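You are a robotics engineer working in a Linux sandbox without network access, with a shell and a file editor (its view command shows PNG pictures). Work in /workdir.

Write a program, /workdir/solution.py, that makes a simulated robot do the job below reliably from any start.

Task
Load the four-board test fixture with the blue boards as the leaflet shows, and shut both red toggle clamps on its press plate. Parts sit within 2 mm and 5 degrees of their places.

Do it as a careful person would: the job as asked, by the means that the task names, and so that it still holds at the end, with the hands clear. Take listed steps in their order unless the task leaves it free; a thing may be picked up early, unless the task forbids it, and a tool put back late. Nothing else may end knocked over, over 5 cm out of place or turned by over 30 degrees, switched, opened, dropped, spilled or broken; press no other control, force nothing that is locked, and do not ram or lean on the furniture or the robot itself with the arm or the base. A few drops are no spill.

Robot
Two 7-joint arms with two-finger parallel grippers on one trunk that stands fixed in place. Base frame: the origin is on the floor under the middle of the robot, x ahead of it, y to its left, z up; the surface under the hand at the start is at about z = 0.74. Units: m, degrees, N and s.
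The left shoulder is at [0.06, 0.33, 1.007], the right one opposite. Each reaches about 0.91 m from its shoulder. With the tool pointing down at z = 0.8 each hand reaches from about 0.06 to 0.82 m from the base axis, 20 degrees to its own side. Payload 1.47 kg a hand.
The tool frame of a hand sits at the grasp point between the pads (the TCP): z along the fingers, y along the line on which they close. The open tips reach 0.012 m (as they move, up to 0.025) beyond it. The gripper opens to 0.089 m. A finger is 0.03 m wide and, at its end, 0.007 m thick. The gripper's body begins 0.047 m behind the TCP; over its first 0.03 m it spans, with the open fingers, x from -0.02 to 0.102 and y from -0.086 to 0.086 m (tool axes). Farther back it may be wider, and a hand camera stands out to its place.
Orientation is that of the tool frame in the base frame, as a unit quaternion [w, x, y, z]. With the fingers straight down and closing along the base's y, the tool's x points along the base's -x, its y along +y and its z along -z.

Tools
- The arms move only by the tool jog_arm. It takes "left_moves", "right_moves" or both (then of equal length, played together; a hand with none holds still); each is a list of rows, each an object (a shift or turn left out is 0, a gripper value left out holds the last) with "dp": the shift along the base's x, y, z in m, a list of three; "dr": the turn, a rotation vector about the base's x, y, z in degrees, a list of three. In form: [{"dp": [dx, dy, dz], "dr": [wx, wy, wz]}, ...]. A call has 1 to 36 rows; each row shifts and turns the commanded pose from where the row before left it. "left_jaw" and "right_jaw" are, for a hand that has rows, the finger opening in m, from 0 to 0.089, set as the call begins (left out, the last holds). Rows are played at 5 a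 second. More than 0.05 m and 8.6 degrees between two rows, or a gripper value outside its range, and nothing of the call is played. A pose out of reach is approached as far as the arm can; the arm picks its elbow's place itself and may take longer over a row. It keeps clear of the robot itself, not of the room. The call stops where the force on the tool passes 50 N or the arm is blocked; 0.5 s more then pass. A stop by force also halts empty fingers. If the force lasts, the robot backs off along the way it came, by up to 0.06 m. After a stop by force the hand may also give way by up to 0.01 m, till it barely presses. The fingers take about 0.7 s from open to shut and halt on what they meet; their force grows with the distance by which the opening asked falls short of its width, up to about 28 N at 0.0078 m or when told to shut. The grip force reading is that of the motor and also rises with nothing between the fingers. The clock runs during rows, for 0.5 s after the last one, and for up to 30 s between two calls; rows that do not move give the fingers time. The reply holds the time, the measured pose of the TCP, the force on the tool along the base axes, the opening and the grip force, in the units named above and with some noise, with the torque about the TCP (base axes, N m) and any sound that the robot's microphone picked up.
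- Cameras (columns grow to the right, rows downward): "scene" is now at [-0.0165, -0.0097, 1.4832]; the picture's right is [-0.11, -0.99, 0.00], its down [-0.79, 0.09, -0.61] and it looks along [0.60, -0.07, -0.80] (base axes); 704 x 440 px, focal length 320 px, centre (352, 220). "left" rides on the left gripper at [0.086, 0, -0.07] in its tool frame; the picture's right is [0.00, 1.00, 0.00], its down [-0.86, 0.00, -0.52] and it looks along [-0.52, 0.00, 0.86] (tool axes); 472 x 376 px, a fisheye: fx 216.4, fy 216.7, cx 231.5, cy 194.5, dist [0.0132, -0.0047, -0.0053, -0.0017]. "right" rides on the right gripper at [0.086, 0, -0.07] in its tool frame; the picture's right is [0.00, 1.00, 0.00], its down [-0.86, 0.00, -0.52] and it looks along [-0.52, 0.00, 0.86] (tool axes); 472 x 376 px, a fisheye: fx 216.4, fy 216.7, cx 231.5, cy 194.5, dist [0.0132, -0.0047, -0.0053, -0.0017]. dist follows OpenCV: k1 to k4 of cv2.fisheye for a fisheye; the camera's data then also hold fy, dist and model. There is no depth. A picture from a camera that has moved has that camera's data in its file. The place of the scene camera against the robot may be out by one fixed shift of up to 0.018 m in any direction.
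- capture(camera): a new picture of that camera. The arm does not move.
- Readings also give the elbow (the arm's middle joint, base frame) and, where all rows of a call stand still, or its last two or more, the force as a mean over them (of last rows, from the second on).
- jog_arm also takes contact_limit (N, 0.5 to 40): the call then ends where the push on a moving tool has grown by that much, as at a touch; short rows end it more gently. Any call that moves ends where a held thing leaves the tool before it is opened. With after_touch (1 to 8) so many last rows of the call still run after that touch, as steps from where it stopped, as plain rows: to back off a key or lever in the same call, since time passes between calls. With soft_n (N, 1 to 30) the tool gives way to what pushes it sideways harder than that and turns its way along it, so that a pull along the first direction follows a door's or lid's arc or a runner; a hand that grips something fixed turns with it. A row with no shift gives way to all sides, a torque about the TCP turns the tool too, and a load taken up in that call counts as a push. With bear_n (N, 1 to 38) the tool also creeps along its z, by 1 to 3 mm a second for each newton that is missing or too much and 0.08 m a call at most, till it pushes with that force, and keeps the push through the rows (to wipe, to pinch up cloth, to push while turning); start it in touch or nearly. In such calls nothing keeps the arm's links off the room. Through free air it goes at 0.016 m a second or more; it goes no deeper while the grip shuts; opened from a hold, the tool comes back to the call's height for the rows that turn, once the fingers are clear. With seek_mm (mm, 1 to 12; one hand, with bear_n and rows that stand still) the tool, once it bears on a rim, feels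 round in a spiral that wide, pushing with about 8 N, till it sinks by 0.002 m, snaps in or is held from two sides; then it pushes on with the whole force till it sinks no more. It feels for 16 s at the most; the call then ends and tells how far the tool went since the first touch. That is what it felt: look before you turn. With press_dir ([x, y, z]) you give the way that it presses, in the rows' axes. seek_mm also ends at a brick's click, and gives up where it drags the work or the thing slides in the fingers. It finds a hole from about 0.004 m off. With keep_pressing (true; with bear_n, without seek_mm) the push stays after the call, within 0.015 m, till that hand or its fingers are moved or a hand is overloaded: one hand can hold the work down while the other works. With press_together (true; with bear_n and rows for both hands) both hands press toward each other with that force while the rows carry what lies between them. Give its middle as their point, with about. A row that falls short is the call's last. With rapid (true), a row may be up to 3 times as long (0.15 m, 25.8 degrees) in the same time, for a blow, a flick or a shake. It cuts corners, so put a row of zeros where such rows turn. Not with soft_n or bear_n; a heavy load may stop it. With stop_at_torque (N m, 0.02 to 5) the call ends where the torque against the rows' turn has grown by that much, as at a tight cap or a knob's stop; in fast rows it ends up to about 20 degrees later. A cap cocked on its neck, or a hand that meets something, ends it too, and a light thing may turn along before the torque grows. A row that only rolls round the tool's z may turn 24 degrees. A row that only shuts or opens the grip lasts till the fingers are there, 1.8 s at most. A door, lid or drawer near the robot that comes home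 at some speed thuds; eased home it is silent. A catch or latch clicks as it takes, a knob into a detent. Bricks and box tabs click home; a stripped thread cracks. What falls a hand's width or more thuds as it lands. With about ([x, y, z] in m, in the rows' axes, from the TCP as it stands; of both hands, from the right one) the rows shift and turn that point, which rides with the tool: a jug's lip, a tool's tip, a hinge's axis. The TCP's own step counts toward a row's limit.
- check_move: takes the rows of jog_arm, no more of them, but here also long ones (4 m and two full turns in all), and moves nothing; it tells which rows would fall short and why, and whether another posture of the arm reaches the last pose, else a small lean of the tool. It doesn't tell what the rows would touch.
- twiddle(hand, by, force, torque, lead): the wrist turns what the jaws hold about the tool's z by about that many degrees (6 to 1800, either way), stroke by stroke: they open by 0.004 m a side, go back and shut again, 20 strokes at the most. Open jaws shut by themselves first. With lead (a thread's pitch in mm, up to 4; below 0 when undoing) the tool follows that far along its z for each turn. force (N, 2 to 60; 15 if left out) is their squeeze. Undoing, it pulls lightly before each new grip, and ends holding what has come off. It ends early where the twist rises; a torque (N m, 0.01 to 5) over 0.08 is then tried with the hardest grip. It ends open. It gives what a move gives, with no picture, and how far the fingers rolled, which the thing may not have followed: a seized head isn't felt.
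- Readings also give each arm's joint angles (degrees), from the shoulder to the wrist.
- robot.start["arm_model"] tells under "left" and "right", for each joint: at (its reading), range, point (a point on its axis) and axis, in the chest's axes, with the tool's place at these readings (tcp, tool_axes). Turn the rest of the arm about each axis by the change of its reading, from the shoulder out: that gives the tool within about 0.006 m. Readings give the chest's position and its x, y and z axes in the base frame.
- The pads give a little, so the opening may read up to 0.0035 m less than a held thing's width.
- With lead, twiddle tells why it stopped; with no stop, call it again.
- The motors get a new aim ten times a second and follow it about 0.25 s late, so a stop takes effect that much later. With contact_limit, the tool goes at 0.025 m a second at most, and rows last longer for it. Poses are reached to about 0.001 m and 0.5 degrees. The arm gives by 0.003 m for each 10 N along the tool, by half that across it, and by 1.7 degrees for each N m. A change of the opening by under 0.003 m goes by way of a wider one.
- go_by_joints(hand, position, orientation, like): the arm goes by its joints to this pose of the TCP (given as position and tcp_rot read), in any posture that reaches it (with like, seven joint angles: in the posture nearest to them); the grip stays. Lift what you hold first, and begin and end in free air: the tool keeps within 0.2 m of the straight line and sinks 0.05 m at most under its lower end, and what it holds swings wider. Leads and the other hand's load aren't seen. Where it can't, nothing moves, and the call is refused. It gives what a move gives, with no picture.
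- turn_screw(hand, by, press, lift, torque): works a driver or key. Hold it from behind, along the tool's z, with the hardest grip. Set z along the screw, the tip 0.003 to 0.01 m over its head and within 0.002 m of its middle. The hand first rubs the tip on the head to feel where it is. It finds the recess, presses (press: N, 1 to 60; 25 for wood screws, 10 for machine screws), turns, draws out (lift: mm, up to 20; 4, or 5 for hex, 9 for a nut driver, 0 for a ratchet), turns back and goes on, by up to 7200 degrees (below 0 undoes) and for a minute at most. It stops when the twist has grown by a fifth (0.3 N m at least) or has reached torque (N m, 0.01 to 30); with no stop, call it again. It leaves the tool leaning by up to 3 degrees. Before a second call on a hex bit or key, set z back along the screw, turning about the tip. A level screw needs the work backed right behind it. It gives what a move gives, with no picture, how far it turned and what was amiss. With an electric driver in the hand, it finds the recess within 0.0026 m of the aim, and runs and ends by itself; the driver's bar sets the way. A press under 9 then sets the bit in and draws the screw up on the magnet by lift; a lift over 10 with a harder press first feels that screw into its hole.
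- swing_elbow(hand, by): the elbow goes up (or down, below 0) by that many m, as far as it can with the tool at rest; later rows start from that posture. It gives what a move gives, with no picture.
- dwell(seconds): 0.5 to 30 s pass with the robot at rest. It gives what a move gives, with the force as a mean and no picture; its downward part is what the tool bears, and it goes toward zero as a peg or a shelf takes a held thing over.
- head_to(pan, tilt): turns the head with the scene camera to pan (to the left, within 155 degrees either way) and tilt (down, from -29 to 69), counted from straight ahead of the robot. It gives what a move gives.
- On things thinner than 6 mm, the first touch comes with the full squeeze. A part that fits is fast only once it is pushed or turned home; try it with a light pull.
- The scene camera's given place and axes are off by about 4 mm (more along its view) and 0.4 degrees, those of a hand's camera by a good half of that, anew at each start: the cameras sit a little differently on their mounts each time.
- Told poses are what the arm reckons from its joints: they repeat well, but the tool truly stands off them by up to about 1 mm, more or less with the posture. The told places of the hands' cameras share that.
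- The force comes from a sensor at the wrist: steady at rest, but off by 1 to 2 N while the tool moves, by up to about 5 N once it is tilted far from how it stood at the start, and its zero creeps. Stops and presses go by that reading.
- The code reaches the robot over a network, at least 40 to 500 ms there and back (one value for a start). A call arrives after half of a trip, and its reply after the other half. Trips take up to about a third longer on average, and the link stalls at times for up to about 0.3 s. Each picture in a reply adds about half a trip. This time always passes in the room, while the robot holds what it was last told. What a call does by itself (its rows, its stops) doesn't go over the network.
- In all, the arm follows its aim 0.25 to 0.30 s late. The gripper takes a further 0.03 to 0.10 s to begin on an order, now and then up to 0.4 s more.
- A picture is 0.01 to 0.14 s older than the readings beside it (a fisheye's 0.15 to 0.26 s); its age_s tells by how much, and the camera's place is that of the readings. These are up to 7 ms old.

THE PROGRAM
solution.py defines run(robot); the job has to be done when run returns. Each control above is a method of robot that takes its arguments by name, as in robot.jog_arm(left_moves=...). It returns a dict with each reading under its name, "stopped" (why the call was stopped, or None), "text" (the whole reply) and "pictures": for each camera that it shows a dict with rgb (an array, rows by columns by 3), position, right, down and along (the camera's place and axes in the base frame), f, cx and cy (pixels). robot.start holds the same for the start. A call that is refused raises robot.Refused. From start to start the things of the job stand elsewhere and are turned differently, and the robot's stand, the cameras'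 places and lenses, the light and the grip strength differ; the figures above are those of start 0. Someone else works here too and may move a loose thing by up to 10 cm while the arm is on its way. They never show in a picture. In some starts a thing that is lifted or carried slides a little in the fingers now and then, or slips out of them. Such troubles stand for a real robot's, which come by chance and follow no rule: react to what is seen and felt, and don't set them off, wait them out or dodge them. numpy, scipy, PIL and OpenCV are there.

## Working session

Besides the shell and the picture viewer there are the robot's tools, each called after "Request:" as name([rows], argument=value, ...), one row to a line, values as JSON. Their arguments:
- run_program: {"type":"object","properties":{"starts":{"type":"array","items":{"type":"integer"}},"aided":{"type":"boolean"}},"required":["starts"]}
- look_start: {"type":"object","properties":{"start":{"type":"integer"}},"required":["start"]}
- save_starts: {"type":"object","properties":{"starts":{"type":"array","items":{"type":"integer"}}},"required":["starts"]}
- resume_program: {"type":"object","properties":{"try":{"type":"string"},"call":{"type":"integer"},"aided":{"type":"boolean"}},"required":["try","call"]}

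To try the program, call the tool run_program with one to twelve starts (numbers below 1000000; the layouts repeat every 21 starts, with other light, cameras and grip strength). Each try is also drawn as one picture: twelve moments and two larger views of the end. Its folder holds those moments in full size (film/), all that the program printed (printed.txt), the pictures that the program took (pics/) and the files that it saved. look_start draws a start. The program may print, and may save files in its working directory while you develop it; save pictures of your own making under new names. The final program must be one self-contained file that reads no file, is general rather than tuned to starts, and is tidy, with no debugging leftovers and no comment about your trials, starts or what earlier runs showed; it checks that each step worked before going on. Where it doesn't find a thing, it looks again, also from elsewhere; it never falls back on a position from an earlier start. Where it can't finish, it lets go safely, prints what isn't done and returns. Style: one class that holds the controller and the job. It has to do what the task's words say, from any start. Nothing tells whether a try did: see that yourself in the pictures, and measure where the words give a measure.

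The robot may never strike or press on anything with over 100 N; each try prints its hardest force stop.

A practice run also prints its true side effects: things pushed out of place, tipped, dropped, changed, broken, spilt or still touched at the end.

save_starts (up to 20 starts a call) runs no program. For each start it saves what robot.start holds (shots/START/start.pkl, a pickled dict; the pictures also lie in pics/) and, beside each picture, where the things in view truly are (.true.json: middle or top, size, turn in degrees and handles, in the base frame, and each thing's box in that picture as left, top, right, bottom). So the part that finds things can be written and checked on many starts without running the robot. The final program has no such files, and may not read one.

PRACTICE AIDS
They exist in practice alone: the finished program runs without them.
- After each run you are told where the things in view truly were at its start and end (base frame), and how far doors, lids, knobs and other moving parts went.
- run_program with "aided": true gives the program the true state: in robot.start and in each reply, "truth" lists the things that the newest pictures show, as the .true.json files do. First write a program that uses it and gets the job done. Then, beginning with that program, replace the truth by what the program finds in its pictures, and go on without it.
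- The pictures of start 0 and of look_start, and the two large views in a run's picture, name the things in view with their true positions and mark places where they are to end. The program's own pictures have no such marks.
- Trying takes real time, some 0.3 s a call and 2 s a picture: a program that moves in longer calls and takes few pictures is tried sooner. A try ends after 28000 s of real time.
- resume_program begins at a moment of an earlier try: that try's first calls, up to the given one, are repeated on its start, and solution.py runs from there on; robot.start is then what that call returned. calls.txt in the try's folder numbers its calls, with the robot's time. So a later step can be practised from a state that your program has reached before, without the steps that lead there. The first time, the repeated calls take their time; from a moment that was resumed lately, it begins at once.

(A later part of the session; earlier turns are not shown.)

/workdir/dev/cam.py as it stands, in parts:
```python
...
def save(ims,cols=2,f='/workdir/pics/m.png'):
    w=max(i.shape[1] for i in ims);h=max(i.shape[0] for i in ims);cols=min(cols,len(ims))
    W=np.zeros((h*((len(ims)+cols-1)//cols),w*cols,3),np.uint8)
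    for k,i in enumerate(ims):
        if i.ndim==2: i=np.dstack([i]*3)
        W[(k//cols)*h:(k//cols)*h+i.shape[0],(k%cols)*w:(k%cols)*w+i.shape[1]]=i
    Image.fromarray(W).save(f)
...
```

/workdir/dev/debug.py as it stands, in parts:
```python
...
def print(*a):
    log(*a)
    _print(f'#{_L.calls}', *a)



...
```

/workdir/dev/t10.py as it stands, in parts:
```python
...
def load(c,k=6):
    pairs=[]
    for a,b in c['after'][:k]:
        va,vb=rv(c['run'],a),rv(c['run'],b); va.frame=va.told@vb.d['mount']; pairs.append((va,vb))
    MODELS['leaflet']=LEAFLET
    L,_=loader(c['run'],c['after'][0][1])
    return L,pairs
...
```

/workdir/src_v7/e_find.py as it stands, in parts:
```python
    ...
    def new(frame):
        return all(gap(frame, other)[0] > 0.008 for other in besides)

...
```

View /workdir/runs/031_start160/film.png

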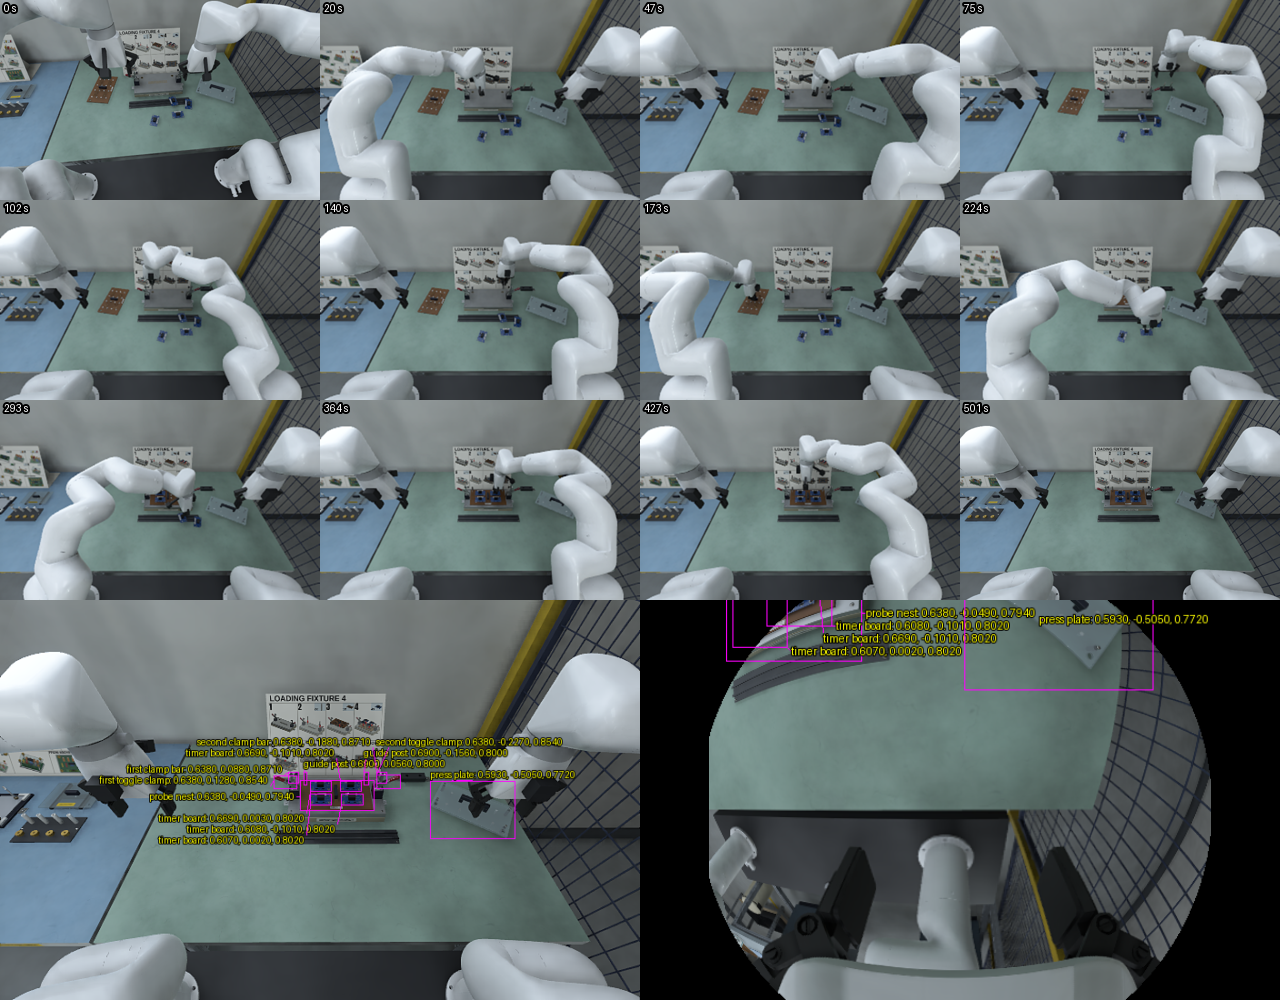

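```bash
cd /workdir; ls runs/031_start160/pics | tail -n 70 | tr '\n' ' '; ls runs/031_start160/film; wc -l src/*; cat src/d_arm.py
```

```text
129_left.json 129_left.png 132_left.json 132_left.png 135_left.json 135_left.png 138_left.json 138_left.png 144_left.json 144_left.png 146_left.json 146_left.png 149_left.json 149_left.png 152_left.json 152_left.png 156_right.json 156_right.png 158_right.json 158_right.png 160_right.json 160_right.png 166_right.json 166_right.png 168_right.json 168_right.png 171_right.json 171_right.png 175_right.json 175_right.png 177_right.json 177_right.png 179_right.json 179_right.png 181_right.json 181_right.png 185_right.json 185_right.png 188_right.json 188_right.png 191_right.json 191_right.png 195_right.json 195_right.png 198_right.json 198_right.png 201_right.json 201_right.png 205_right.json 205_right.png 208_right.json 208_right.png 211_right.json 211_right.png 214_right.json 214_right.png 218_right.json 218_right.png 221_right.json 221_right.png 224_right.json 224_right.png 227_right.json 227_right.png 231_right.json 231_right.png 234_right.json 234_right.png 237_right.json 237_right.png 00_0s.png
01_20s.png
02_47s.png
03_75s.png
04_102s.png
05_140s.png
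06_173s.png
07_224s.png
08_293s.png
09_364s.png
10_427s.png
11_501s.png
   115 src/a_geom.py
   207 src/b_vision.py
   200 src/c_models.py
   244 src/d_arm.py
   175 src/e_find.py
  1106 src/f_job.py
  2047 total


# ------------------------------------------------------------------ the arms

MOST_SHOULDER_TURN = 100


def make_arm(description, chest):
    axes = unit(np.array(description['axis'], float)) @ chest[:3, :3].T
    points = apply(chest, description['point'])
    return SimpleNamespace(
        at=np.radians(description['at']), limits=np.radians(description['range']), axes=axes, points=points,
        cross=np.cross(np.eye(3), axes[:, None]), shoulder=points[0],
        tool=chest @ pose(description['tcp'], np.array(description['tool_axes'], float).T))


def forward(arm, joints):
    """For rows of joint angles: the tool's poses, and the axes and points of the joints."""
    frames = np.tile(np.eye(4), (len(joints), 1, 1))
    axes, points = np.zeros((2, len(joints), 7, 3))
    for k in range(7):
        axes[:, k] = frames[:, :3, :3] @ arm.axes[k]
        points[:, k] = frames[:, :3, :3] @ arm.points[k] + frames[:, :3, 3]
        angle, cross = (joints[:, k] - arm.at[k])[:, None, None], arm.cross[k]
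        step = np.tile(np.eye(4), (len(joints), 1, 1))
        step[:, :3, :3] += np.sin(angle) * cross + (1 - np.cos(angle)) * (cross @ cross)
        step[:, :3, 3] = arm.points[k] - step[:, :3, :3] @ arm.points[k]
        frames = frames @ step
    return frames @ arm.tool, axes, points


def nudge(arm, joints, targets, free=np.ones(7)):
    """The least step of the free joints (radians) toward the poses, and how far off the tool was before it."""
    frames, axes, points = forward(arm, joints)
    spin = Rotation.from_matrix(targets[:, :3, :3] @ frames[:, :3, :3].transpose(0, 2, 1)).as_rotvec()
    miss = np.c_[targets[:, :3, 3] - frames[:, :3, 3], 0.3 * spin]
    slope = np.concatenate([np.cross(axes, frames[:, None, :3, 3] - points), 0.3 * axes], 2) * free[:, None]
    step = (slope @ np.linalg.solve(slope.transpose(0, 2, 1) @ slope + 1e-4 * np.eye(6), miss[..., None]))[..., 0]
    return step / np.maximum(1, np.abs(step).max(1, keepdims=True) / 0.4), np.linalg.norm(miss, axis=1)


def leeway(arm, joints):
    """How far the joints stay within their comfortable bounds (degrees), and the links off the room (mm)."""
    elbow, _, wrist, flange = np.moveaxis(forward(arm, np.radians(joints))[2][:, 3:], 1, 0)
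    links = np.stack([(elbow + 3 * wrist) / 4, wrist, (wrist + flange) / 2, flange], 1)
    peaks = np.linalg.norm(links[:, :, None] - arm.peaks, axis=-1).min((1, 2))
    room = np.c_[elbow[:, 1] - arm.fence - 0.135, wrist[:, 1] - arm.fence - 0.115, peaks - 0.092,
                 wrist[:, 2] - BENCH_HEIGHT - 0.11]
    return np.c_[joints[:, 3] - 35, 160 - joints[:, 3], 100 - np.abs(joints[:, 4]), joints[:, 5] - 5,
                 166 - np.abs(joints[:, 6]), MOST_SHOULDER_TURN - np.abs(joints[:, 0]), 1000 * room]


def solve(arm, targets, slack=0):
    """Joint angles (degrees) that reach the poses with the elbow up, and their strain (inf: out of bounds)."""
    targets = np.asarray(targets)
    wrists = targets[:, :3, 3] - 0.25 * targets[:, :3, 2] - arm.shoulder
    joints = np.tile(np.radians([0.0, 20, 0, 95, 0, 65, 0]), (len(targets), 1))
    joints[:, 0] = np.arctan2(wrists[:, 1], wrists[:, 0]) * np.sign(arm.axes[0, 2])
    local = np.einsum('nji,nj->ni', forward(arm, joints)[0][:, :3, :3], targets[:, :3, 0])
    joints[:, 6] = np.arctan2(local[:, 1], local[:, 0]) * np.sign(arm.axes[6] @ arm.tool[:3, 2])
    for _ in range(18):
        step, miss = nudge(arm, joints, targets, np.arange(7) != 2)
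        joints += step
        joints[:, 3] = np.clip(joints[:, 3], np.radians(28), np.radians(175))
    joints = (np.degrees(joints) + 180) % 360 - 180
    spare = leeway(arm, joints)
    strain = (np.clip(1 - spare / 25, 0, None) ** 2).sum(1)
    return joints, np.where((miss < 5e-4) & (spare.min(1) > -slack), strain, np.inf)


def follow(arm, joints, tools):
    """The joint angles (degrees) through which the robot, moving them as little as it can, takes the tool."""
    joints, result = np.radians([joints]), []
    for tool in tools:
        for _ in range(3):
            joints = joints + nudge(arm, joints, tool[None])[0]
        result.append(np.degrees(joints[0]))
    return np.array(result)


def unfold(arm, tools, level):
    """Tool poses, turned by level, as rows of position, tilt (a rotation vector) and roll the way the wrist can go."""
    frames = np.array(tools) @ level
    axes = np.cross(-UP, frames[:, :3, 2])
    tilts = unit(axes) * np.arctan2(np.linalg.norm(axes, axis=1), -frames[:, 2, 2])[:, None]
    rest = DOWN[:3, :3] @ Rotation.from_rotvec(-tilts).as_matrix() @ frames[:, :3, :3]
    rolls = np.arctan2(rest[:, 1, 0], rest[:, 0, 0])
    wrist = np.radians(solve(arm, tools)[0][:, 6]) * np.sign(arm.axes[6] @ arm.tool[:3, 2])
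    rolls += 2 * np.pi * np.round((wrist - wrist[0] - rolls + rolls[0]) / (2 * np.pi))
    return np.c_[frames[:, :3, 3], tilts, rolls]


def stretch(first, last, level, step, degrees):
    """Evenly spaced tool poses from after the first unfolded pose to the last."""
    change = last - first
    angle = np.degrees(np.linalg.norm(change[3:6]) + abs(change[6]))
    count = int(np.ceil(max(np.linalg.norm(change[:3]) / step, angle / degrees, 1e-6)))
    states = first + np.outer(np.arange(1, count + 1) / count, change)
    frames = np.tile(np.eye(4), (count, 1, 1))
    frames[:, :3, 3] = states[:, :3]
    frames[:, :3, :3] = (Rotation.from_rotvec(states[:, 3:6]).as_matrix() @ DOWN[:3, :3]
                         @ Rotation.from_rotvec(states[:, 6:] * UP).as_matrix())
    return list(frames @ level.T)


# ------------------------------------------------------------------ keeping clear

HOVER = 0.045
CORNERS = np.array([(x, y, z) for x in SIDES for y in SIDES for z in SIDES], float)
EXITS = [UP] + [UP + slope * turn('z', a)[:3, 0] for slope in (0.35, 0.8) for a in range(0, 360, 45)]


def solid(boxes, wire=False):
    """Boxes as arrays, with their corners or, for a wire frame, with points along their edges too."""
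    points = [apply(middle, CORNERS * half) for middle, half in boxes]
    if wire:
        points += [apply(middle, outline(box(*half), ANY, 0.01)[:, :3]) for middle, half in boxes]
    points = np.vstack(points)
    return SimpleNamespace(into=np.array([inverse(middle)[:3] for middle, _ in boxes]).transpose(1, 0, 2),
                           halves=np.array([half for _, half in boxes], np.float32).T[..., None],
                           points=np.vstack([points.T, np.ones(len(points))]).astype(np.float32))


def distance(body, frame, other):
    """The least distance, along a box's axes, from the body's points at this pose to the other's boxes."""
    local = ((other.into.reshape(-1, 4) @ frame).astype(np.float32) @ body.points).reshape(3, -1, body.points.shape[1])
    local = np.abs(local, out=local)
    local -= other.halves
    return float(local.max(0).min())


def clearance(tool, body, room):
    return min(distance(body, tool, room), distance(room, inverse(tool), body))


def underside(frame, body):
    return (frame[2] @ body.points).min()


def tightness(spare):
    return 2.5 * max(0, 1 - spare / 0.008) ** 2 if spare > 0.001 else np.inf


def under(point, boxes, margin):
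    """Whether the point, seen from above, lies in one of the boxes."""
    return hidden(np.array([point - UP * 0.3]), point + UP * 0.1, placed(np.eye(4), boxes, margin))[0]


def gripper(width, load=()):
    return solid([*finger_boxes(width), *PALM, *WRIST, *load], wire=True)


def open_exits(arm, tool):
    """The ways up from the pose along which the arm stays within its bounds."""
    strains = solve(arm, [shift(*way * HOVER) @ tool for way in EXITS], slack=6)[1]
    return [way for way, strain in zip(EXITS, strains) if np.isfinite(strain)] or EXITS


def gentle_exits(tool, opening, boxes, exits=EXITS):
    """Yields the ways up from the pose along which the open fingers do not brush the thing between them."""
    fingers, thing = solid(finger_boxes(opening), wire=True), solid(boxes)
    for way in exits:
        if all(clearance(shift(*way * z) @ tool, fingers, thing) > 0.001 for z in np.arange(0.004, 0.03, 0.004)):
            yield way


def way_out(tool, body, room, rise, exits=EXITS):
    """The steepest way up from the pose that stays clear: its direction, and its least clearance."""
    best = UP, -np.inf
    for way in exits:
        spare = np.inf
        for height in np.arange(0.015, rise + 0.01, 0.015):
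            spare = min(spare, clearance(shift(*way * height) @ tool, body, room))
            if spare < best[1]:
                break
        if spare > best[1] + 0.001:
            best = way, spare
        if spare > 0.008:
            break
    return best


def route(arm, start, goal, body, room, floor, in_hand=None, pace=0.035, detour=None):
    """The lowest clear way between two poses that stays above the floor, as rows of poses; None if there is none.

    A held thing that is level at both ends stays level. The detour is a shift to begin with, if that is possible.
    """
    level = np.eye(4)
    if in_hand is not None and max(lean(start @ in_hand), lean(goal @ in_hand)) < 20:
        level = pose(rotation=in_hand[:3, :3]) @ DOWN
    ends = [(end[:3, 3], clearance(end, body, room) - 0.001) for end in (start, goal)]
    lowest = floor + max(end[2, 3] - underside(end, body) for end in (start, goal))
    first, last = unfold(arm, [start, goal], level)
    outs = [way_out(end, body, room, 0.12, open_exits(arm, end))[0] for end in (start, goal)]
    front = np.array([-0.12, 0, 0, 0, 0, 0, 0])
    excused = 0 if np.isfinite(solve(arm, [start], slack=4)[1][0]) else 6

    def clear(a, b, margin):
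        return all(clearance(tool, body, room) > min(
            margin, *(spare + max(0, np.linalg.norm(tool[:2, 3] - at[:2]) - 0.03) / 10 for at, spare in ends))
            for tool in stretch(a, b, level, 0.012, 7))

    def ways():
        near = (np.abs(last - first) < (0.05, 0.05, 1, 0.5, 0.5, 1, 0.7)).all()
        if near or (detour is None and min(first[2], last[2]) > lowest):
            yield first, last
        for height in lowest + np.array([0, 0.015, 0.03, 0.05, 0.07, 0.1, 0.13, 0.17, 0.22]):
            a, b = (end + np.r_[out * max(height - end[2], 0), 0, 0, 0, 0] for end, out in zip((first, last), outs))
            if detour is not None:
                yield first, a, a + np.r_[detour, 0, 0, 0, 0], b, last
                yield first, a, np.r_[a[:3] + detour, b[3:]], b, last
            for middle in ([], [np.r_[a[:3], b[3:]]], [b + front], [a + front], [a + front, b + front]):
                yield first, a, *middle, b, last

    for margin, way in ((margin, way) for margin in (0.012, 0.006, 0.003) for way in ways()):
        legs = [(a, b) for a, b in zip(way, way[1:]) if np.abs(b - a).max() > 1e-4]
        if all(clear(a, b, margin) for a, b in legs):
            rows = [tool for a, b in legs for tool in stretch(a, b, level, pace, 8) + stretch(b, b, level, 1, 1)]
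            rows.append(goal)
            joints, strain = solve(arm, rows[min(excused, len(rows) - 1):], slack=8)
            if np.isfinite(strain).all() and np.abs(np.diff(joints, axis=0)).max(initial=0) < 45:
                return rows
    return None


def pushing_poses(corners, way, level):
    """Tool poses with the shut finger tips behind a thing and just above this level, those that push best first."""
    tips = np.array([(x * 0.015, y * 0.007, finger_reach(0)) for x in SIDES for y in SIDES])
    along = pose(rotation=np.c_[way, np.cross(UP, way), UP])
    local = apply(inverse(along), corners)
    leans = [turn('x', side) @ turn('y', ahead) for side in (0, -15, 15, -30, 30) for ahead in (0, -20, 20)]
    poses = []
    for height, aside, roll, leaning in product((0.0025, 0.0055), (0, -0.006, 0.006, -0.012, 0.012),
                                                (90, 270, 0, 180), leans):
        spin = leaning @ turn('z', roll) @ DOWN
        x, y, z = apply(spin, tips).T
        poses.append(along @ shift(local[:, 0].min() - 0.012 - x.max(), local[:, 1].mean() + aside - y.mean(),
                                   level + height - z.min()) @ spin)
    return np.array(poses)


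def viewpoint(point, away, spin):
    """The tool's pose with this orientation that shows the point in the free part of its camera's picture."""
    return shift(*point - apply(spin @ CAMERA, away * unit(np.array([0, -0.22, 1])))) @ spin
```

```bash
cd /workdir; python3 - <<'E'
from PIL import Image
import json,glob,numpy as np
names=['168','171','175','177','179','181','185','188','191','234','237','166']
W=Image.new('RGB',(472*4,376*3))
for i,n in enumerate(names):
    W.paste(Image.open(f'runs/031_start160/pics/{n}_right.png').convert('RGB'),(472*(i%4),376*(i//4)))
    j=json.load(open(f'runs/031_start160/pics/{n}_right.json'))
    print(n,np.round(j['position'],3),np.round(j['along'],2),np.round(j['right'],2))
W.resize((1416,846)).save('/tmp/m.png')
E
```

```text
168 [ 0.666 -0.194  0.902] [ 0.03  0.61 -0.79] [-1.    0.   -0.03]
171 [ 0.665 -0.193  0.892] [ 0.03  0.6  -0.8 ] [-1.    0.   -0.04]
175 [ 0.664 -0.193  0.937] [ 0.03  0.6  -0.8 ] [-1.    0.   -0.04]
177 [ 0.633 -0.116  0.982] [ 0.03  0.52 -0.86] [-1.    0.07  0.01]
179 [ 0.498 -0.503  0.922] [ 0.25  0.45 -0.86] [-0.88  0.48 -0.  ]
181 [ 0.632 -0.117  0.981] [ 0.04  0.51 -0.86] [-1.    0.07  0.  ]
185 [ 0.63  -0.118  0.981] [ 0.04  0.51 -0.86] [-1.    0.09  0.  ]
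188 [ 0.63  -0.116  0.983] [ 0.05  0.5  -0.86] [-1.    0.09 -0.  ]
191 [ 0.632 -0.118  0.982] [ 0.05  0.51 -0.86] [-1.    0.09 -0.  ]
234 [ 0.63  -0.117  0.982] [ 0.04  0.51 -0.86] [-1.    0.09  0.01]
237 [ 0.631 -0.118  0.983] [ 0.04  0.51 -0.86] [-1.    0.08 -0.  ]
166 [ 0.669 -0.196  0.91 ] [-0.    0.62 -0.79] [-1.  0.  0.]
```

View /tmp/m.png

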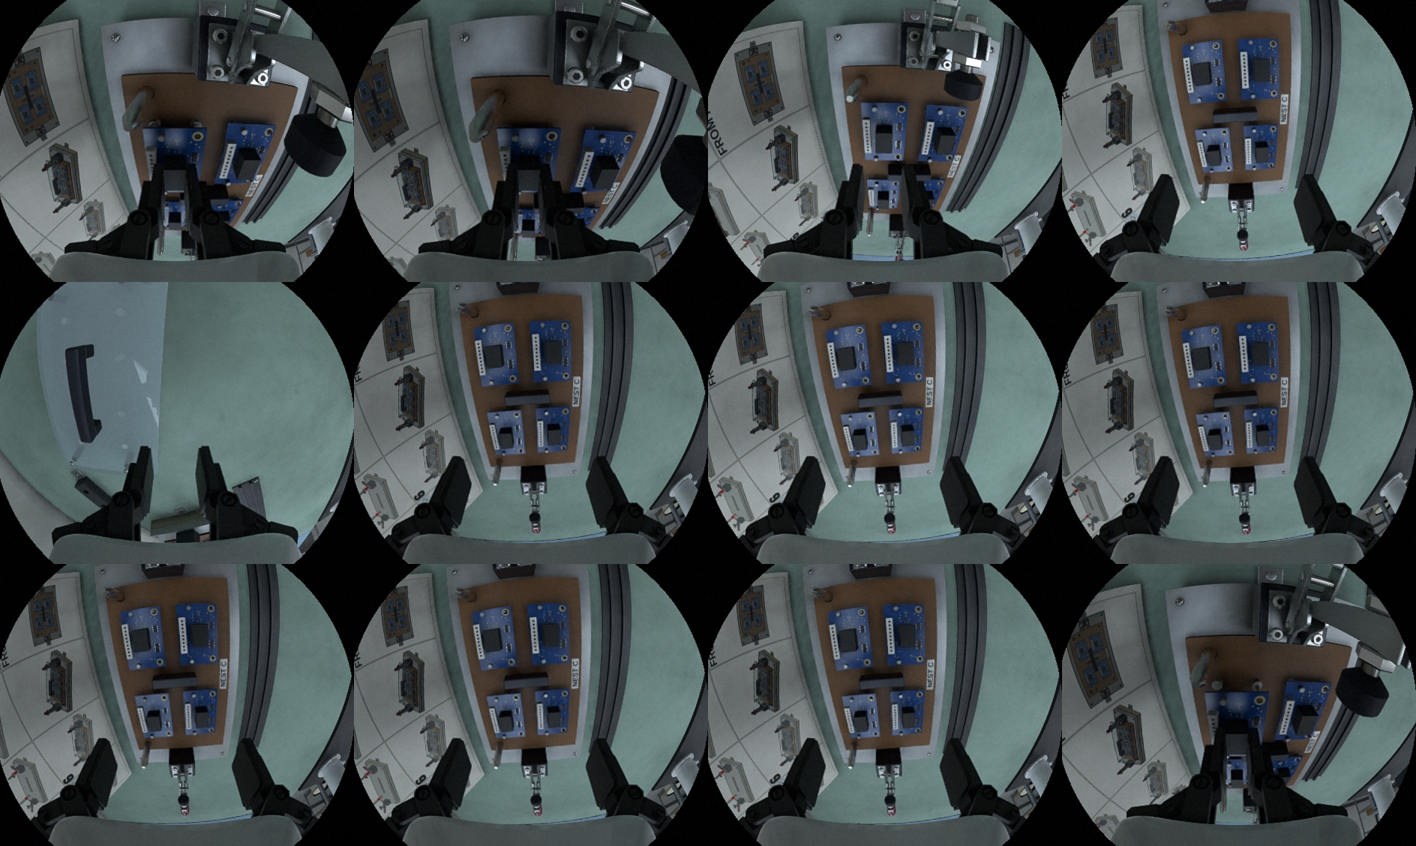

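```bash
cd /workdir; sed -n 1,520p src/f_job.py
```

```text
# ------------------------------------------------------------------ the controller and the job

HANDS = ('left', 'right')
WIDE = 0.089
CLOSE_UP = 0.14
MOST_STEPS, MOST_TROUBLES, MOST_SEARCH_VIEWS = 100, 20, 70
TRIALS = [shift()] * 3 + [shift(*size * turn('z', a)[:2, 0]) for size in (0.0013, 0.0026) for a in (0, 180, 90, 270)]
PARKING = {hand: shift(0.34, side * 0.35, 1.06) @ turn('x', 180) for hand, side in zip(HANDS, (1, -1))}
ROUND_THE_BENCH = [(0, -0.22), (-0.28, -0.25), (-0.42, -0.1), (-0.27, 0.03), (0, 0), (0.27, 0.05), (0.42, -0.1),
                   (0.28, -0.25)]


class FixtureLoader:
    """Loads the fixture with one hand at a time while the other is parked. A step that fails raises RuntimeError."""

    def __init__(self, robot):
        self.robot, self.readings = robot, robot.start
        chest = pose(robot.start['chest position'], np.array(robot.start['chest axes'], float).T)
        self.arms = {hand: make_arm(robot.start['arm_model'][hand], chest) for hand in HANDS}
        self.mounts = {camera: np.eye(4) for camera in (*HANDS, 'scene')}
        self.aims = {hand: self.tool(hand) for hand in HANDS}
        self.trails = {hand: [] for hand in HANDS}
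        self.heard = ''
        self.hand = None
        self.held = None
        self.fixture = None
        self.fixture_by = {}
        self.levers = {side: CLAMP_OPEN for side in SIDES}
        self.things = []
        self.lost = []
        self.overviews = {}
        self.head_view = None
        self.searched = []
        self.references = []
        self.surveyed = []
        self.inspected = True

    # ---- readings and moves

    def call(self, control, **arguments):
        try:
            reply = getattr(self.robot, control)(**arguments)
        except self.robot.Refused as refusal:
            raise RuntimeError(f'{control} was refused: {refusal}') from refusal
        if 'left_position' in reply:
            self.readings = reply
        self.heard += str(reply.get('heard', ''))
        return reply

    def tool(self, hand=None):
        hand = hand or self.hand
        w, x, y, z = self.readings[f'{hand}_tcp_rot']
        return pose(self.readings[f'{hand}_position'], Rotation.from_quat((x, y, z, w)).as_matrix())

    def width(self, hand=None):
        return self.readings[f'{hand or self.hand}_grip_width']

    def force(self):
        return np.array(self.readings[f'{self.hand}_contact_force'], float)

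    def joints(self):
        return np.array(self.readings[f'{self.hand}_joint angles'], float)

    def play(self, poses, jaw=None, **options):
        """Moves the working hand through the poses, one a row; tells why it stopped early, or None.

        Rows count from the commanded pose, which is tracked here: it is steadier than the measured one.
        """
        hand = self.hand
        if jaw is not None:
            options[f'{hand}_jaw'] = jaw
        for first in range(0, len(poses), 36):
            part = poses[first:first + 36]
            options[f'{hand}_moves'] = [{'dp': (b[:3, 3] - a[:3, 3]).tolist(), 'dr': rotation_between(a, b).tolist()}
                                        for a, b in zip([self.aims[hand], *part], part)]
            stopped = self.call('jog_arm', **options)['stopped']
            astray = stopped or 'bear_n' in options or gap(part[-1], self.tool())[0] > 0.01
            self.aims[hand] = self.tool() if astray else part[-1]
            if self.held and self.width() < self.held.grasp.width - 0.007:
                thing, self.held = self.held, None
                thing.frame = self.tool() @ thing.in_hand
                self.lose(thing)
                raise RuntimeError(f'the {thing.model.name} slipped out of the fingers')
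            if astray:
                return stopped or 'it fell short'
        return None

    def move(self, *goals, step=0.02, **options):
        """Moves the working hand on straight lines through the goals, with a short rest at each."""
        poses = []
        for a, b in zip([self.aims[self.hand], *goals], goals):
            count = int(np.ceil(max(gap(a, b)[0] / step, gap(a, b)[1] / 5, 1e-6)))
            poses += [blend(a, b, (k + 1) / count) for k in range(count)] + [b]
        return self.play(poses, **options)

    def set_jaw(self, opening):
        self.play([self.aims[self.hand]] * 2, opening)

    def trim(self):
        """Lets the next move make up for a part of what the tool stands off its commanded pose."""
        self.aims[self.hand] = blend(self.aims[self.hand], self.tool(), 0.5)

    def raise_elbow(self):
        self.call('swing_elbow', hand=self.hand, by=0.15)
        self.aims[self.hand] = self.tool()

    def reset_posture(self, hand):
        x, y, z, w = Rotation.from_matrix(PARKING[hand][:3, :3]).as_quat()
        self.call('go_by_joints', hand=hand, position=PARKING[hand][:3, 3].tolist(), orientation=[w, x, y, z],
                  like=solve(self.arm(hand), [PARKING[hand]])[0][0].tolist())
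        self.aims[hand] = self.tool(hand)

    def use(self, hand):
        """Makes this the working hand (or none). Another one is parked first, as is one whose shoulder is wound up."""
        if self.hand and (self.hand != hand or abs(self.joints()[0]) > MOST_SHOULDER_TURN + 10):
            self.travel(PARKING[self.hand], WIDE)
            if np.abs(solve(self.arm(), [PARKING[self.hand]])[0][0] - self.joints()).max() > 20:
                self.reset_posture(self.hand)
        self.hand = hand
        if hand in self.fixture_by:
            self.adopt(self.fixture_by[hand])

    def adopt(self, fixture):
        """Takes this as the fixture's pose and moves all that is known along: each arm reckons a little differently."""
        for thing in (*self.things, self.head_view):
            thing.frame = fixture @ inverse(self.fixture) @ thing.frame
        self.fixture, self.mounts['scene'] = fixture, inverse(self.head_view.told) @ self.head_view.frame

    # ---- what is in the way

    def known(self, model):
        return [thing for thing in self.things if thing.model is model]

    def poses(self, model):
        return [thing.frame for thing in self.known(model)]

    def missing(self, model):
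        return len(self.known(model)) < model.count

    def on_fixture(self, thing):
        return clearance(thing.frame, solid(thing.model.bulk, wire=True), solid(placed(self.fixture, [LOAD_SPACE]))) < 0

    def clamps(self, without=None):
        boxes = []
        for side, angle in self.levers.items():
            boxes += clamp_boxes(side, angle < CLAMP_OPEN / 2)
            if side != without:
                boxes += placed(lever_frame(side, angle), LEVER.bulk)
        return placed(self.fixture, boxes)

    def bulks(self, without=None):
        return [body for thing in self.things if thing is not without for body in placed(thing.frame, thing.model.bulk)]

    def room(self, hand, without=None, lever=None):
        parked = placed(PARKING[HANDS[hand == 'left']], [box(0.13, 0.13, (-0.45, 0.04))])
        return solid(placed(self.fixture, STATION) + self.clamps(lever) + self.bulks(without or self.held) + parked)

    def arm(self, hand=None):
        """The hand's arm, with the fence and the tops of the things that its links have to keep off."""
        fence, peaks = -1.0, np.zeros((1, 3))
        if self.fixture is not None:
            fence = apply(self.fixture, (FENCE_DISTANCE, 0, 0))[1]
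            peaks = np.array([apply(middle, half * UP) for middle, half in self.clamps() + self.bulks(self.held)])
        return SimpleNamespace(**vars(self.arms[hand or self.hand]), fence=fence, peaks=peaks)

    def screens(self, thing=None):
        """The boxes that may hide this thing, or the fixture, from a camera."""
        return self.clamps() + placed(self.fixture, [CORE]) + self.bulks(thing)

    def floor(self):
        """The height above which a hand travels; it is greater while a part may stand anywhere."""
        return self.fixture[2, 3] + (0.085 if self.lost else 0.033)

    def way(self, hand, start, goal, width, thing=None, in_hand=None):
        """Rows of poses for this hand with this load, or None. A post is not carried along the fixture's back edge."""
        arm, room = self.arm(hand), self.room(hand, thing)
        if thing is None:
            return route(arm, start, goal, gripper(width), room, self.floor())
        behind = (inverse(self.fixture) @ start)[1, 3] - BUSHES[0][1]
        detour = -behind * self.fixture[:3, 1] if thing.model is POST and behind > 0.015 else None
        return route(arm, start, goal, gripper(width, placed(in_hand, thing.model.bulk)), room, self.floor(), in_hand,
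                     0.01 if thing.model is POST else 0.02, detour)

    def way_back(self, goal, width):
        """Rows that take the empty hand back along its last way till it is free to go to the goal, and there."""
        hand, body, room = self.hand, gripper(width), self.room(self.hand)
        back = self.trails[hand][::-1]
        rows = [blend(self.aims[hand], tool, k / 6) for tool in back[:1] for k in range(1, 6)] + back
        for count, tool in enumerate(rows, 1):
            if clearance(tool, body, room) < 0:
                break
            onward = self.way(hand, tool, goal, width) if count % 5 == 0 else None
            if onward:
                return rows[:count] + onward
        return None

    def travel(self, goal, jaw=None):
        """Takes the working hand round everything to the goal, raising its elbow where that would stray."""
        hand, arm, width = self.hand, self.arm(), max(self.width(), jaw or 0)
        rows = self.way(hand, self.aims[hand], goal, width, self.held, self.held and self.held.in_hand)
        if rows is None and not self.held:
            rows = self.way_back(goal, width)
        if rows is None:
            raise RuntimeError(f'the {hand} hand has no clear way')
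        self.trails[hand] = rows

        def easy_rows():
            return np.r_[leeway(arm, follow(arm, self.joints(), rows)).min(1) < -10, True].argmax()

        while rows:
            if easy_rows() < min(len(rows), 3):
                self.raise_elbow()
            count = max(1, easy_rows())
            stopped = self.play(rows[:count], jaw)
            if stopped:
                raise RuntimeError(f'the {hand} hand did not get there: {stopped}')
            rows = rows[count:]
        now, upright = leeway(arm, np.array([self.joints(), solve(arm, [goal])[0][0]])).min(1)
        if now < min(10, upright - 10):
            self.raise_elbow()
        if gap(self.tool(), goal)[0] > 0.006:
            raise RuntimeError(f'the {hand} hand did not get there')
        self.trim()

    # ---- looking

    def view_of(self, camera, picture):
        blockers = []
        for hand in HANDS:
            own = finger_boxes(self.width(hand)) + PALM
            blockers += placed(self.tool(hand), own if hand == camera else own + WRIST, 0.0015)
        return make_view(picture, self.mounts[camera], blockers)

    def capture(self, camera=None):
        camera = camera or self.hand
        if self.held:
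            self.held.frame = self.tool() @ self.held.in_hand
        return self.view_of(camera, self.call('capture', camera=camera)['pictures'][camera])

    def look_at(self, point, distance, hands=HANDS, unlike=(), slant=0):
        """A picture of the point from the easiest free place that differs from those of the given views."""
        options, body = [], gripper(WIDE)
        floor, screens = self.floor() if distance > CLOSE_UP else BENCH_HEIGHT, self.screens()
        aways = [distance] if distance > CLOSE_UP else distance + 0.025 * np.arange(4)
        leans = [(0, tilt) for tilt in (-15, 0, 15, 30, 45)]
        leans += [(swing, tilt) for swing in (-70, -35, 35, 70) for tilt in (20, 40) if slant]
        for hand in hands:
            arm, room = self.arm(hand), self.room(hand)
            outward = heading(pose(rotation=np.outer(point - arm.shoulder, (1, 0, 0))))
            tools = [viewpoint(point, away, turn('z', outward + swing) @ turn('y', 180 - tilt) @ turn('z', roll))
                     for away in aways for swing, tilt in leans for roll in range(30, 331, 30)]
            for tool, strain in zip(tools, solve(arm, tools)[1]):
                if np.isfinite(strain) and clearance(tool, body, room) > 0.018 and underside(tool, body) > floor:
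                    eye, (way, angle) = tool @ CAMERA, gap(self.tool(hand), tool)
                    steepness = np.degrees(np.arccos(unit(eye[:3, 3] - point)[2])) - slant
                    cost = strain + 2 * way + angle / 200 + (steepness / (25 if slant else 45)) ** 2
                    cost += 0.7 * (hand != self.hand) + 3 * hidden(point[None] + 0.02 * UP, eye[:3, 3], screens)[0]
                    cost += 30 * (np.linalg.norm(eye[:3, 3] - point) - distance)
                    for apart, turned in (gap(eye, view.frame) for view in unlike):
                        part = apart / distance
                        cost += 6 * max(0, 1 - part) if slant else 3 * (turned < 75 and part < 0.8)
                    options.append((cost, hand, tool))
        for _, hand, tool in sorted(options, key=lambda option: option[0])[:10]:
            if self.way(hand, self.tool(hand), tool, WIDE):
                self.use(hand)
                self.travel(tool, WIDE)
                return self.capture()
        return None

    def look_round(self, point, distance, slant, hands=HANDS):
        """Up to three pictures of the point, from different sides and at about this slant."""
        views = []
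        for _ in range(3):
            views += filter(None, [self.look_at(point, distance, hands, views, slant)])
        return views

    def find_fixture(self):
        """Finds the fixture roughly by its two red levers."""
        for pan, tilt in ((0, 48), (-12, 40), (12, 40), (0, 58)):
            self.call('head_to', pan=pan, tilt=tilt)
            view = self.capture('scene')
            grip = apply(lever_frame(1, CLAMP_OPEN), 0.0625 * UP)
            spots = colour_spots(LEVER, view, FIXTURE_TOP + grip[2])[:14]
            fits = []
            for left, right in ((a, b) for a in spots for b in spots if abs(a[1] - b[1] - 2 * grip[0]) < 0.04):
                angle = np.degrees(np.arctan2(*(right - left)[1::-1]))
                guesses = [shift(*(left + right)[:2] / 2, FIXTURE_TOP) @ turn('z', angle + a) for a in range(-4, 5, 2)]
                fits.append(settle(FIXTURE, guesses, [view], 0.02, LYING))
            best = max(fits, key=lambda found: found.quality, default=None)
            if best and best.quality > 0.3:
                self.fixture, self.head_view = best.frame, view
                return
        raise RuntimeError('the fixture was not found')

    def find_leaflet(self, views):
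        """Finds the leaflet that stands behind the fixture, so as to keep clear of it."""
        self.things = [thing for thing in self.things if thing.model is not LEAFLET]
        guesses = [self.fixture @ shift(x, 0.125, -FIXTURE_HEIGHT) @ turn('z', angle)
                   for x in np.arange(-0.16, 0.17, 0.08) for angle in range(-10, 11, 2)]
        found = settle(LEAFLET, guesses, views, 0.042, LYING, self.screens())
        self.things.append(SimpleNamespace(model=LEAFLET, frame=found.frame, seat=None))

    def calibrate(self, hand):
        """Measures the fixture from several sides, and with it the true place of the hand's camera on its mount."""
        views, places = [], []
        for away in (0.26, 0.2, 0.24, 0.28, 0.22, 0.25):
            view = self.look_at(self.fixture[:3, 3], away, [hand], views)
            if view is None:
                continue
            guesses = [self.fixture @ turn('z', angle) for angle in range(-3, 4)]
            found = settle(FIXTURE, guesses, [view], 0.016 if views else 0.03, (0.01, 0.01, 0.01, 0.5, 0.5, 3), tries=5)
            if found.quality < 0.75:
                continue
            if not views:
                self.adopt(shift(*found.frame[:2, 3], FIXTURE_TOP) @ turn('z', heading(found.frame)))
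            views.append(view)
            places.append(found.frame[:3, 3] - self.fixture[:3, 3])
            if len(views) >= 3:
                slopes = np.vstack([np.c_[np.eye(3)[:, :2], -view.told[:3, :3]] for view in views])
                x, y, *mount = np.linalg.solve(slopes.T @ slopes + 0.03 * np.eye(5), slopes.T @ np.ravel(places))
                for view in views:
                    view.frame = view.told @ pose(mount)
                found = fit(FIXTURE, shift(x, y) @ self.fixture, views, (0.005, 0.005, 3e-5, 0.005, 0.005, 1),
                            (3, 3, 2, 2, 1.5), mount_freedom=(0.004, 0.004, 0.004, 0.5, 0.5, 0.5))
                if found.quality > 0.85:
                    self.adopt(found.frame)
                    self.fixture_by[hand], self.mounts[hand] = found.frame, pose(mount) @ found.mount
                    for view in views:
                        view.frame = view.told @ self.mounts[hand]
                    return views
        raise RuntimeError(f'the {hand} camera does not show the fixture clearly')

    # ---- searching for parts

    def lose(self, thing):
        self.things = [other for other in self.things if other is not thing]
        self.lost.append(thing)

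    def note(self, model, frame):
        """Adds a thing that was found; the posts come with their holder."""
        self.things.append(SimpleNamespace(model=model, frame=frame, seat=None))
        if not self.missing(model):
            self.lost = [thing for thing in self.lost if thing.model is not model]
        if model is HOLDER:
            for socket in SOCKETS:
                self.note(POST, frame @ socket)

    def leads(self, model, view):
        """Places on the bench where the view suggests a part of this kind that is not yet known."""
        explained = [body for frame in self.poses(BOARD) for body in placed(frame, BOARD.bulk, 0.003)]
        spots = colour_spots(model, view, self.fixture[2, 3] - FIXTURE_HEIGHT + model.mark, explained)
        spots = spots[~hidden(spots, view.frame[:3, 3], self.clamps() + placed(self.poses(LEAFLET)[0], LEAFLET.bulk))]
        on_bench = (np.abs(apply(inverse(self.fixture @ BENCH[0]), spots)[:, :2]) < BENCH[1][:2]).all(1)
        return spots[on_bench] - model.mark * UP

    def spot(self, view, models=(BOARD, NEST, PLATE, HOLDER)):
        """Notes the parts of these kinds that the view shows lying flat on the bench and that were not known."""
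        for model in models:
            for place in self.leads(model, view)[:8] if self.missing(model) else ():
                taken = [body for thing in self.known(model) for body in placed(thing.frame, model.bulk)]
                taken += [] if model is BOARD else placed(self.fixture, STATION[1:]) + self.bulks()
                if not self.missing(model) or under(place, taken, 0.006):
                    continue
                found = settle(model, [shift(*place) @ turn('z', a) for a in model.turns], [view], 0.024,
                               LOOSE if model is BOARD else LYING, self.screens(), besides=self.poses(model))
                if (found.quality > (0.8 if model is HOLDER else 0.55) and found.count > 40
                        and not (model is BOARD and wrong_side(found.frame, view))):
                    self.note(model, found.frame)

    def spot_tumbled(self, view, model, near):
        """Notes a part of this kind that lies anyhow near this place, if it shows from other sides too."""
        spots = [spot for spot in self.leads(model, view) if np.linalg.norm(spot[:2] - near[:2]) < 0.2]
        screens = self.clamps() + placed(self.fixture, [CORE])
        for spot, rest in product(spots[:2], model.rests):
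            if not self.missing(model):
                break
            guesses = varied(model, shift(*spot) @ pose(rotation=rest[:3, :3]), view, (0.005, 0.03, 0.055),
                             [(20, 60), (42, 30)], range(0, 360, 15))
            found = settle(model, guesses, [view], 0.026, TUMBLED, screens, 12, (8, 6, 4, 3, 3, 2, 2, 1.5),
                           self.poses(model))
            found = settle_tumbled(model, found.frame, [view], screens, self.poses(model))
            middle = apply(found.frame, model.mark * UP)
            if (found.quality < 0.5 or found.count < 40 or middle[2] < self.ground(middle)[2] - 0.012
                    or (model is BOARD and wrong_side(found.frame, view))):
                continue
            views = [view, *self.look_round(middle, 0.25, 30)]
            found = settle_tumbled(model, found.frame, views, screens, self.poses(model))
            if found.quality > 0.55 and found.count > 120:
                self.note(model, found.frame)

    def search(self, model):
        """Looks for the missing parts of this kind: where they were last, where the head sees some, then all over."""
        last = [np.r_[thing.frame[:2, 3], BENCH_HEIGHT + 0.02] for thing in self.lost if thing.model is model][-1:]

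        def places():
            yield from last * 2
            self.use(None)
            yield from self.leads(model, self.capture('scene'))[:4]
            yield from apply(self.fixture, [(x, y, -FIXTURE_HEIGHT) for x, y in ROUND_THE_BENCH])

        for count, place in enumerate(places() if self.missing(model) else ()):
            view = self.look_at(place, 0.26, unlike=self.searched)
            if view:
                self.searched.append(view)
                self.spot(view)
                if model is not HOLDER and (last or count > 3):
                    self.spot_tumbled(view, model, place)
            if not self.missing(model):
                break

    def ground(self, points):
        """The points of the bench or of the fixture's top that lie under these."""
        beside = (np.abs(apply(inverse(self.fixture), points)[..., :2]) > BODY[1][:2] - 0.001).any(-1)
        return points * (1, 1, 0) + np.multiply.outer(self.fixture[2, 3] - FIXTURE_HEIGHT * beside, UP)

    def post_holes(self):
        """The poses of a post in the holder's sockets and in the bushes."""
        return ([holder.frame @ socket for holder in self.known(HOLDER) for socket in SOCKETS]
                + [self.fixture @ seat for seat in POST.seats])

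    def examine_post(self, guesses):
        """Looks from close by for a post at about these poses, and notes it if it is there."""
        middle = post_middle(guesses[0])
        thing = SimpleNamespace(model=POST, frame=guesses[0], seat=None)
        self.things.append(thing)
        try:
            views = self.look_round(middle, CLOSE_UP, 45 - lean(guesses[0]) / 3.6)
        finally:
            self.things.pop()
        guesses = guesses + [hole for hole in self.post_holes() if gap(hole, guesses[0])[0] < 0.03]
        guesses += [frame @ END_FOR_END for frame in guesses if lean(frame) > 45]
        found = views and settle(POST, guesses, views, 0.014, FALLEN, self.screens(), 6, (4, 3, 3, 2, 2, 1.5),
                                 self.poses(POST))
        if not found or found.quality < 0.38 or found.count < 40 or not is_steel(found.frame, views, self.screens()):
            return
        middle, way = post_middle(found.frame), found.frame[:3, 2]
        holes = [k for k, hole in enumerate(self.post_holes()) if np.linalg.norm(post_middle(hole) - middle) < 0.004]
        if lean(found.frame) < 10:
            self.note(POST, self.post_holes()[holes[0]] if holes else shift(*self.ground(middle)))
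            self.things[-1].seat = holes[0] - len(SOCKETS) if holes and holes[0] >= len(SOCKETS) else None
        elif abs(way[2]) < 0.12 and middle[2] - self.ground(middle)[2] < 0.011:
            self.note(POST, post_along(self.ground(middle) + 0.005 * UP, unit(way * (1, 1, 0))))
        else:
            self.note(POST, found.frame)

    def look_again(self):
        """Takes the pictures of the survey anew; gives pairs of the old and the new one."""
        pairs = []
        self.use('right')
        for before in self.references:
            if self.way(self.hand, self.tool(), before.told @ inverse(CAMERA), WIDE):
                self.travel(before.told @ inverse(CAMERA), WIDE)
                pairs.append((before, self.capture()))
        self.use(None)
        return pairs + [(self.head_view, self.capture('scene'))]

    def moved_since_survey(self):
        """The boxes in which things were at the survey and are no longer, or the other way round."""
        now = [(thing.model, thing.frame) for thing in self.things]
        return [body for these, those in ((now, self.surveyed), (self.surveyed, now)) for model, frame in these
                if not any(kind is model and gap(frame, other)[0] < 0.005 for kind, other in those)
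                for body in placed(frame, model.bulk, 0.0025)]

    def search_post(self):
        """Looks for a lost post: where it last lay, in the empty holes, and where the scene has changed."""
        posts = self.poses(POST)
        last = [thing.frame for thing in self.lost if thing.model is POST][-1]

        def leads():
            if underside(last, solid(POST.bulk)) < self.ground(post_middle(last))[2] + 0.008:
                yield [last]
            pairs = self.look_again()
            for hole in self.post_holes():
                if all(gap(hole, post)[0] > 0.008 for post in posts) and fit(
                        POST, hole, [after for _, after in pairs], FIXED, (2, 1.5), self.screens()).quality > 0.4:
                    yield [hole]
            yield from post_leads(pairs, post_middle(last), self.ground, self.screens(), self.moved_since_survey())

        for _, guesses in zip(range(6), leads()):
            self.examine_post(guesses)
            if len(self.known(POST)) > len(posts):
                break

    # ---- checking the parts

    def measure(self, thing, views, freedom, radius, changes=(np.eye(4),)):
        """The thing's pose in the views, near where it is thought to be; None if it does not show there."""
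        guesses = [thing.frame @ change for change in changes]
        found = settle(thing.model, guesses, views, radius, freedom, self.screens(thing))
        return found.frame if found.quality > 0.5 and found.count > 20 else None

    def shows_post(self, post, view):
        return bool(view) and fit(POST, post.frame, [view], FIXED, (2, 1.5), self.screens(post)).quality > 0.45

    def seats_in(self, model, view):
        """The seats for this kind of part as the view shows them, else as last seen; the boards' go with the nest."""
        base = self.known(NEST)[0] if model is BOARD else SimpleNamespace(model=FIXTURE, frame=self.fixture)
        found = fit(base.model, base.frame, [view], FIXED, (2, 2, 1.5, 1.5), self.screens(base))
        shown = found.quality > 0.5 and found.quality * found.count > 20
        return [(found if shown else base).frame @ seat for seat in model.seats]

    def check_seat(self, thing, view):
        """Measures the thing and notes the seat in which it sits, if any; False if the view does not tell."""
        frame = self.measure(thing, [view], IN_HAND, 0.005)
        if frame is None:
            return False
        misses = [(*(frame - seat)[:3, 3], gap(frame, seat)[1]) for seat in self.seats_in(thing.model, view)]
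        fits = [np.hypot(x, y) < 0.0017 and abs(z) < 0.0022 and angle < 2.5 for x, y, z, angle in misses]
        thing.frame, thing.seat = frame, fits.index(True) if any(fits) else None
        return True

    def confirm_seats(self, things):
        """Looks at the things from up to three sides till each is seen in a seat; one that never shows is lost."""
        views, seen = [], []
        while things and len(views) < 3:
            views.append(self.look_at(self.fixture[:3, 3], 0.21, unlike=views))
            if views[-1] is None:
                raise RuntimeError('there is no place from which to look at the fixture')
```

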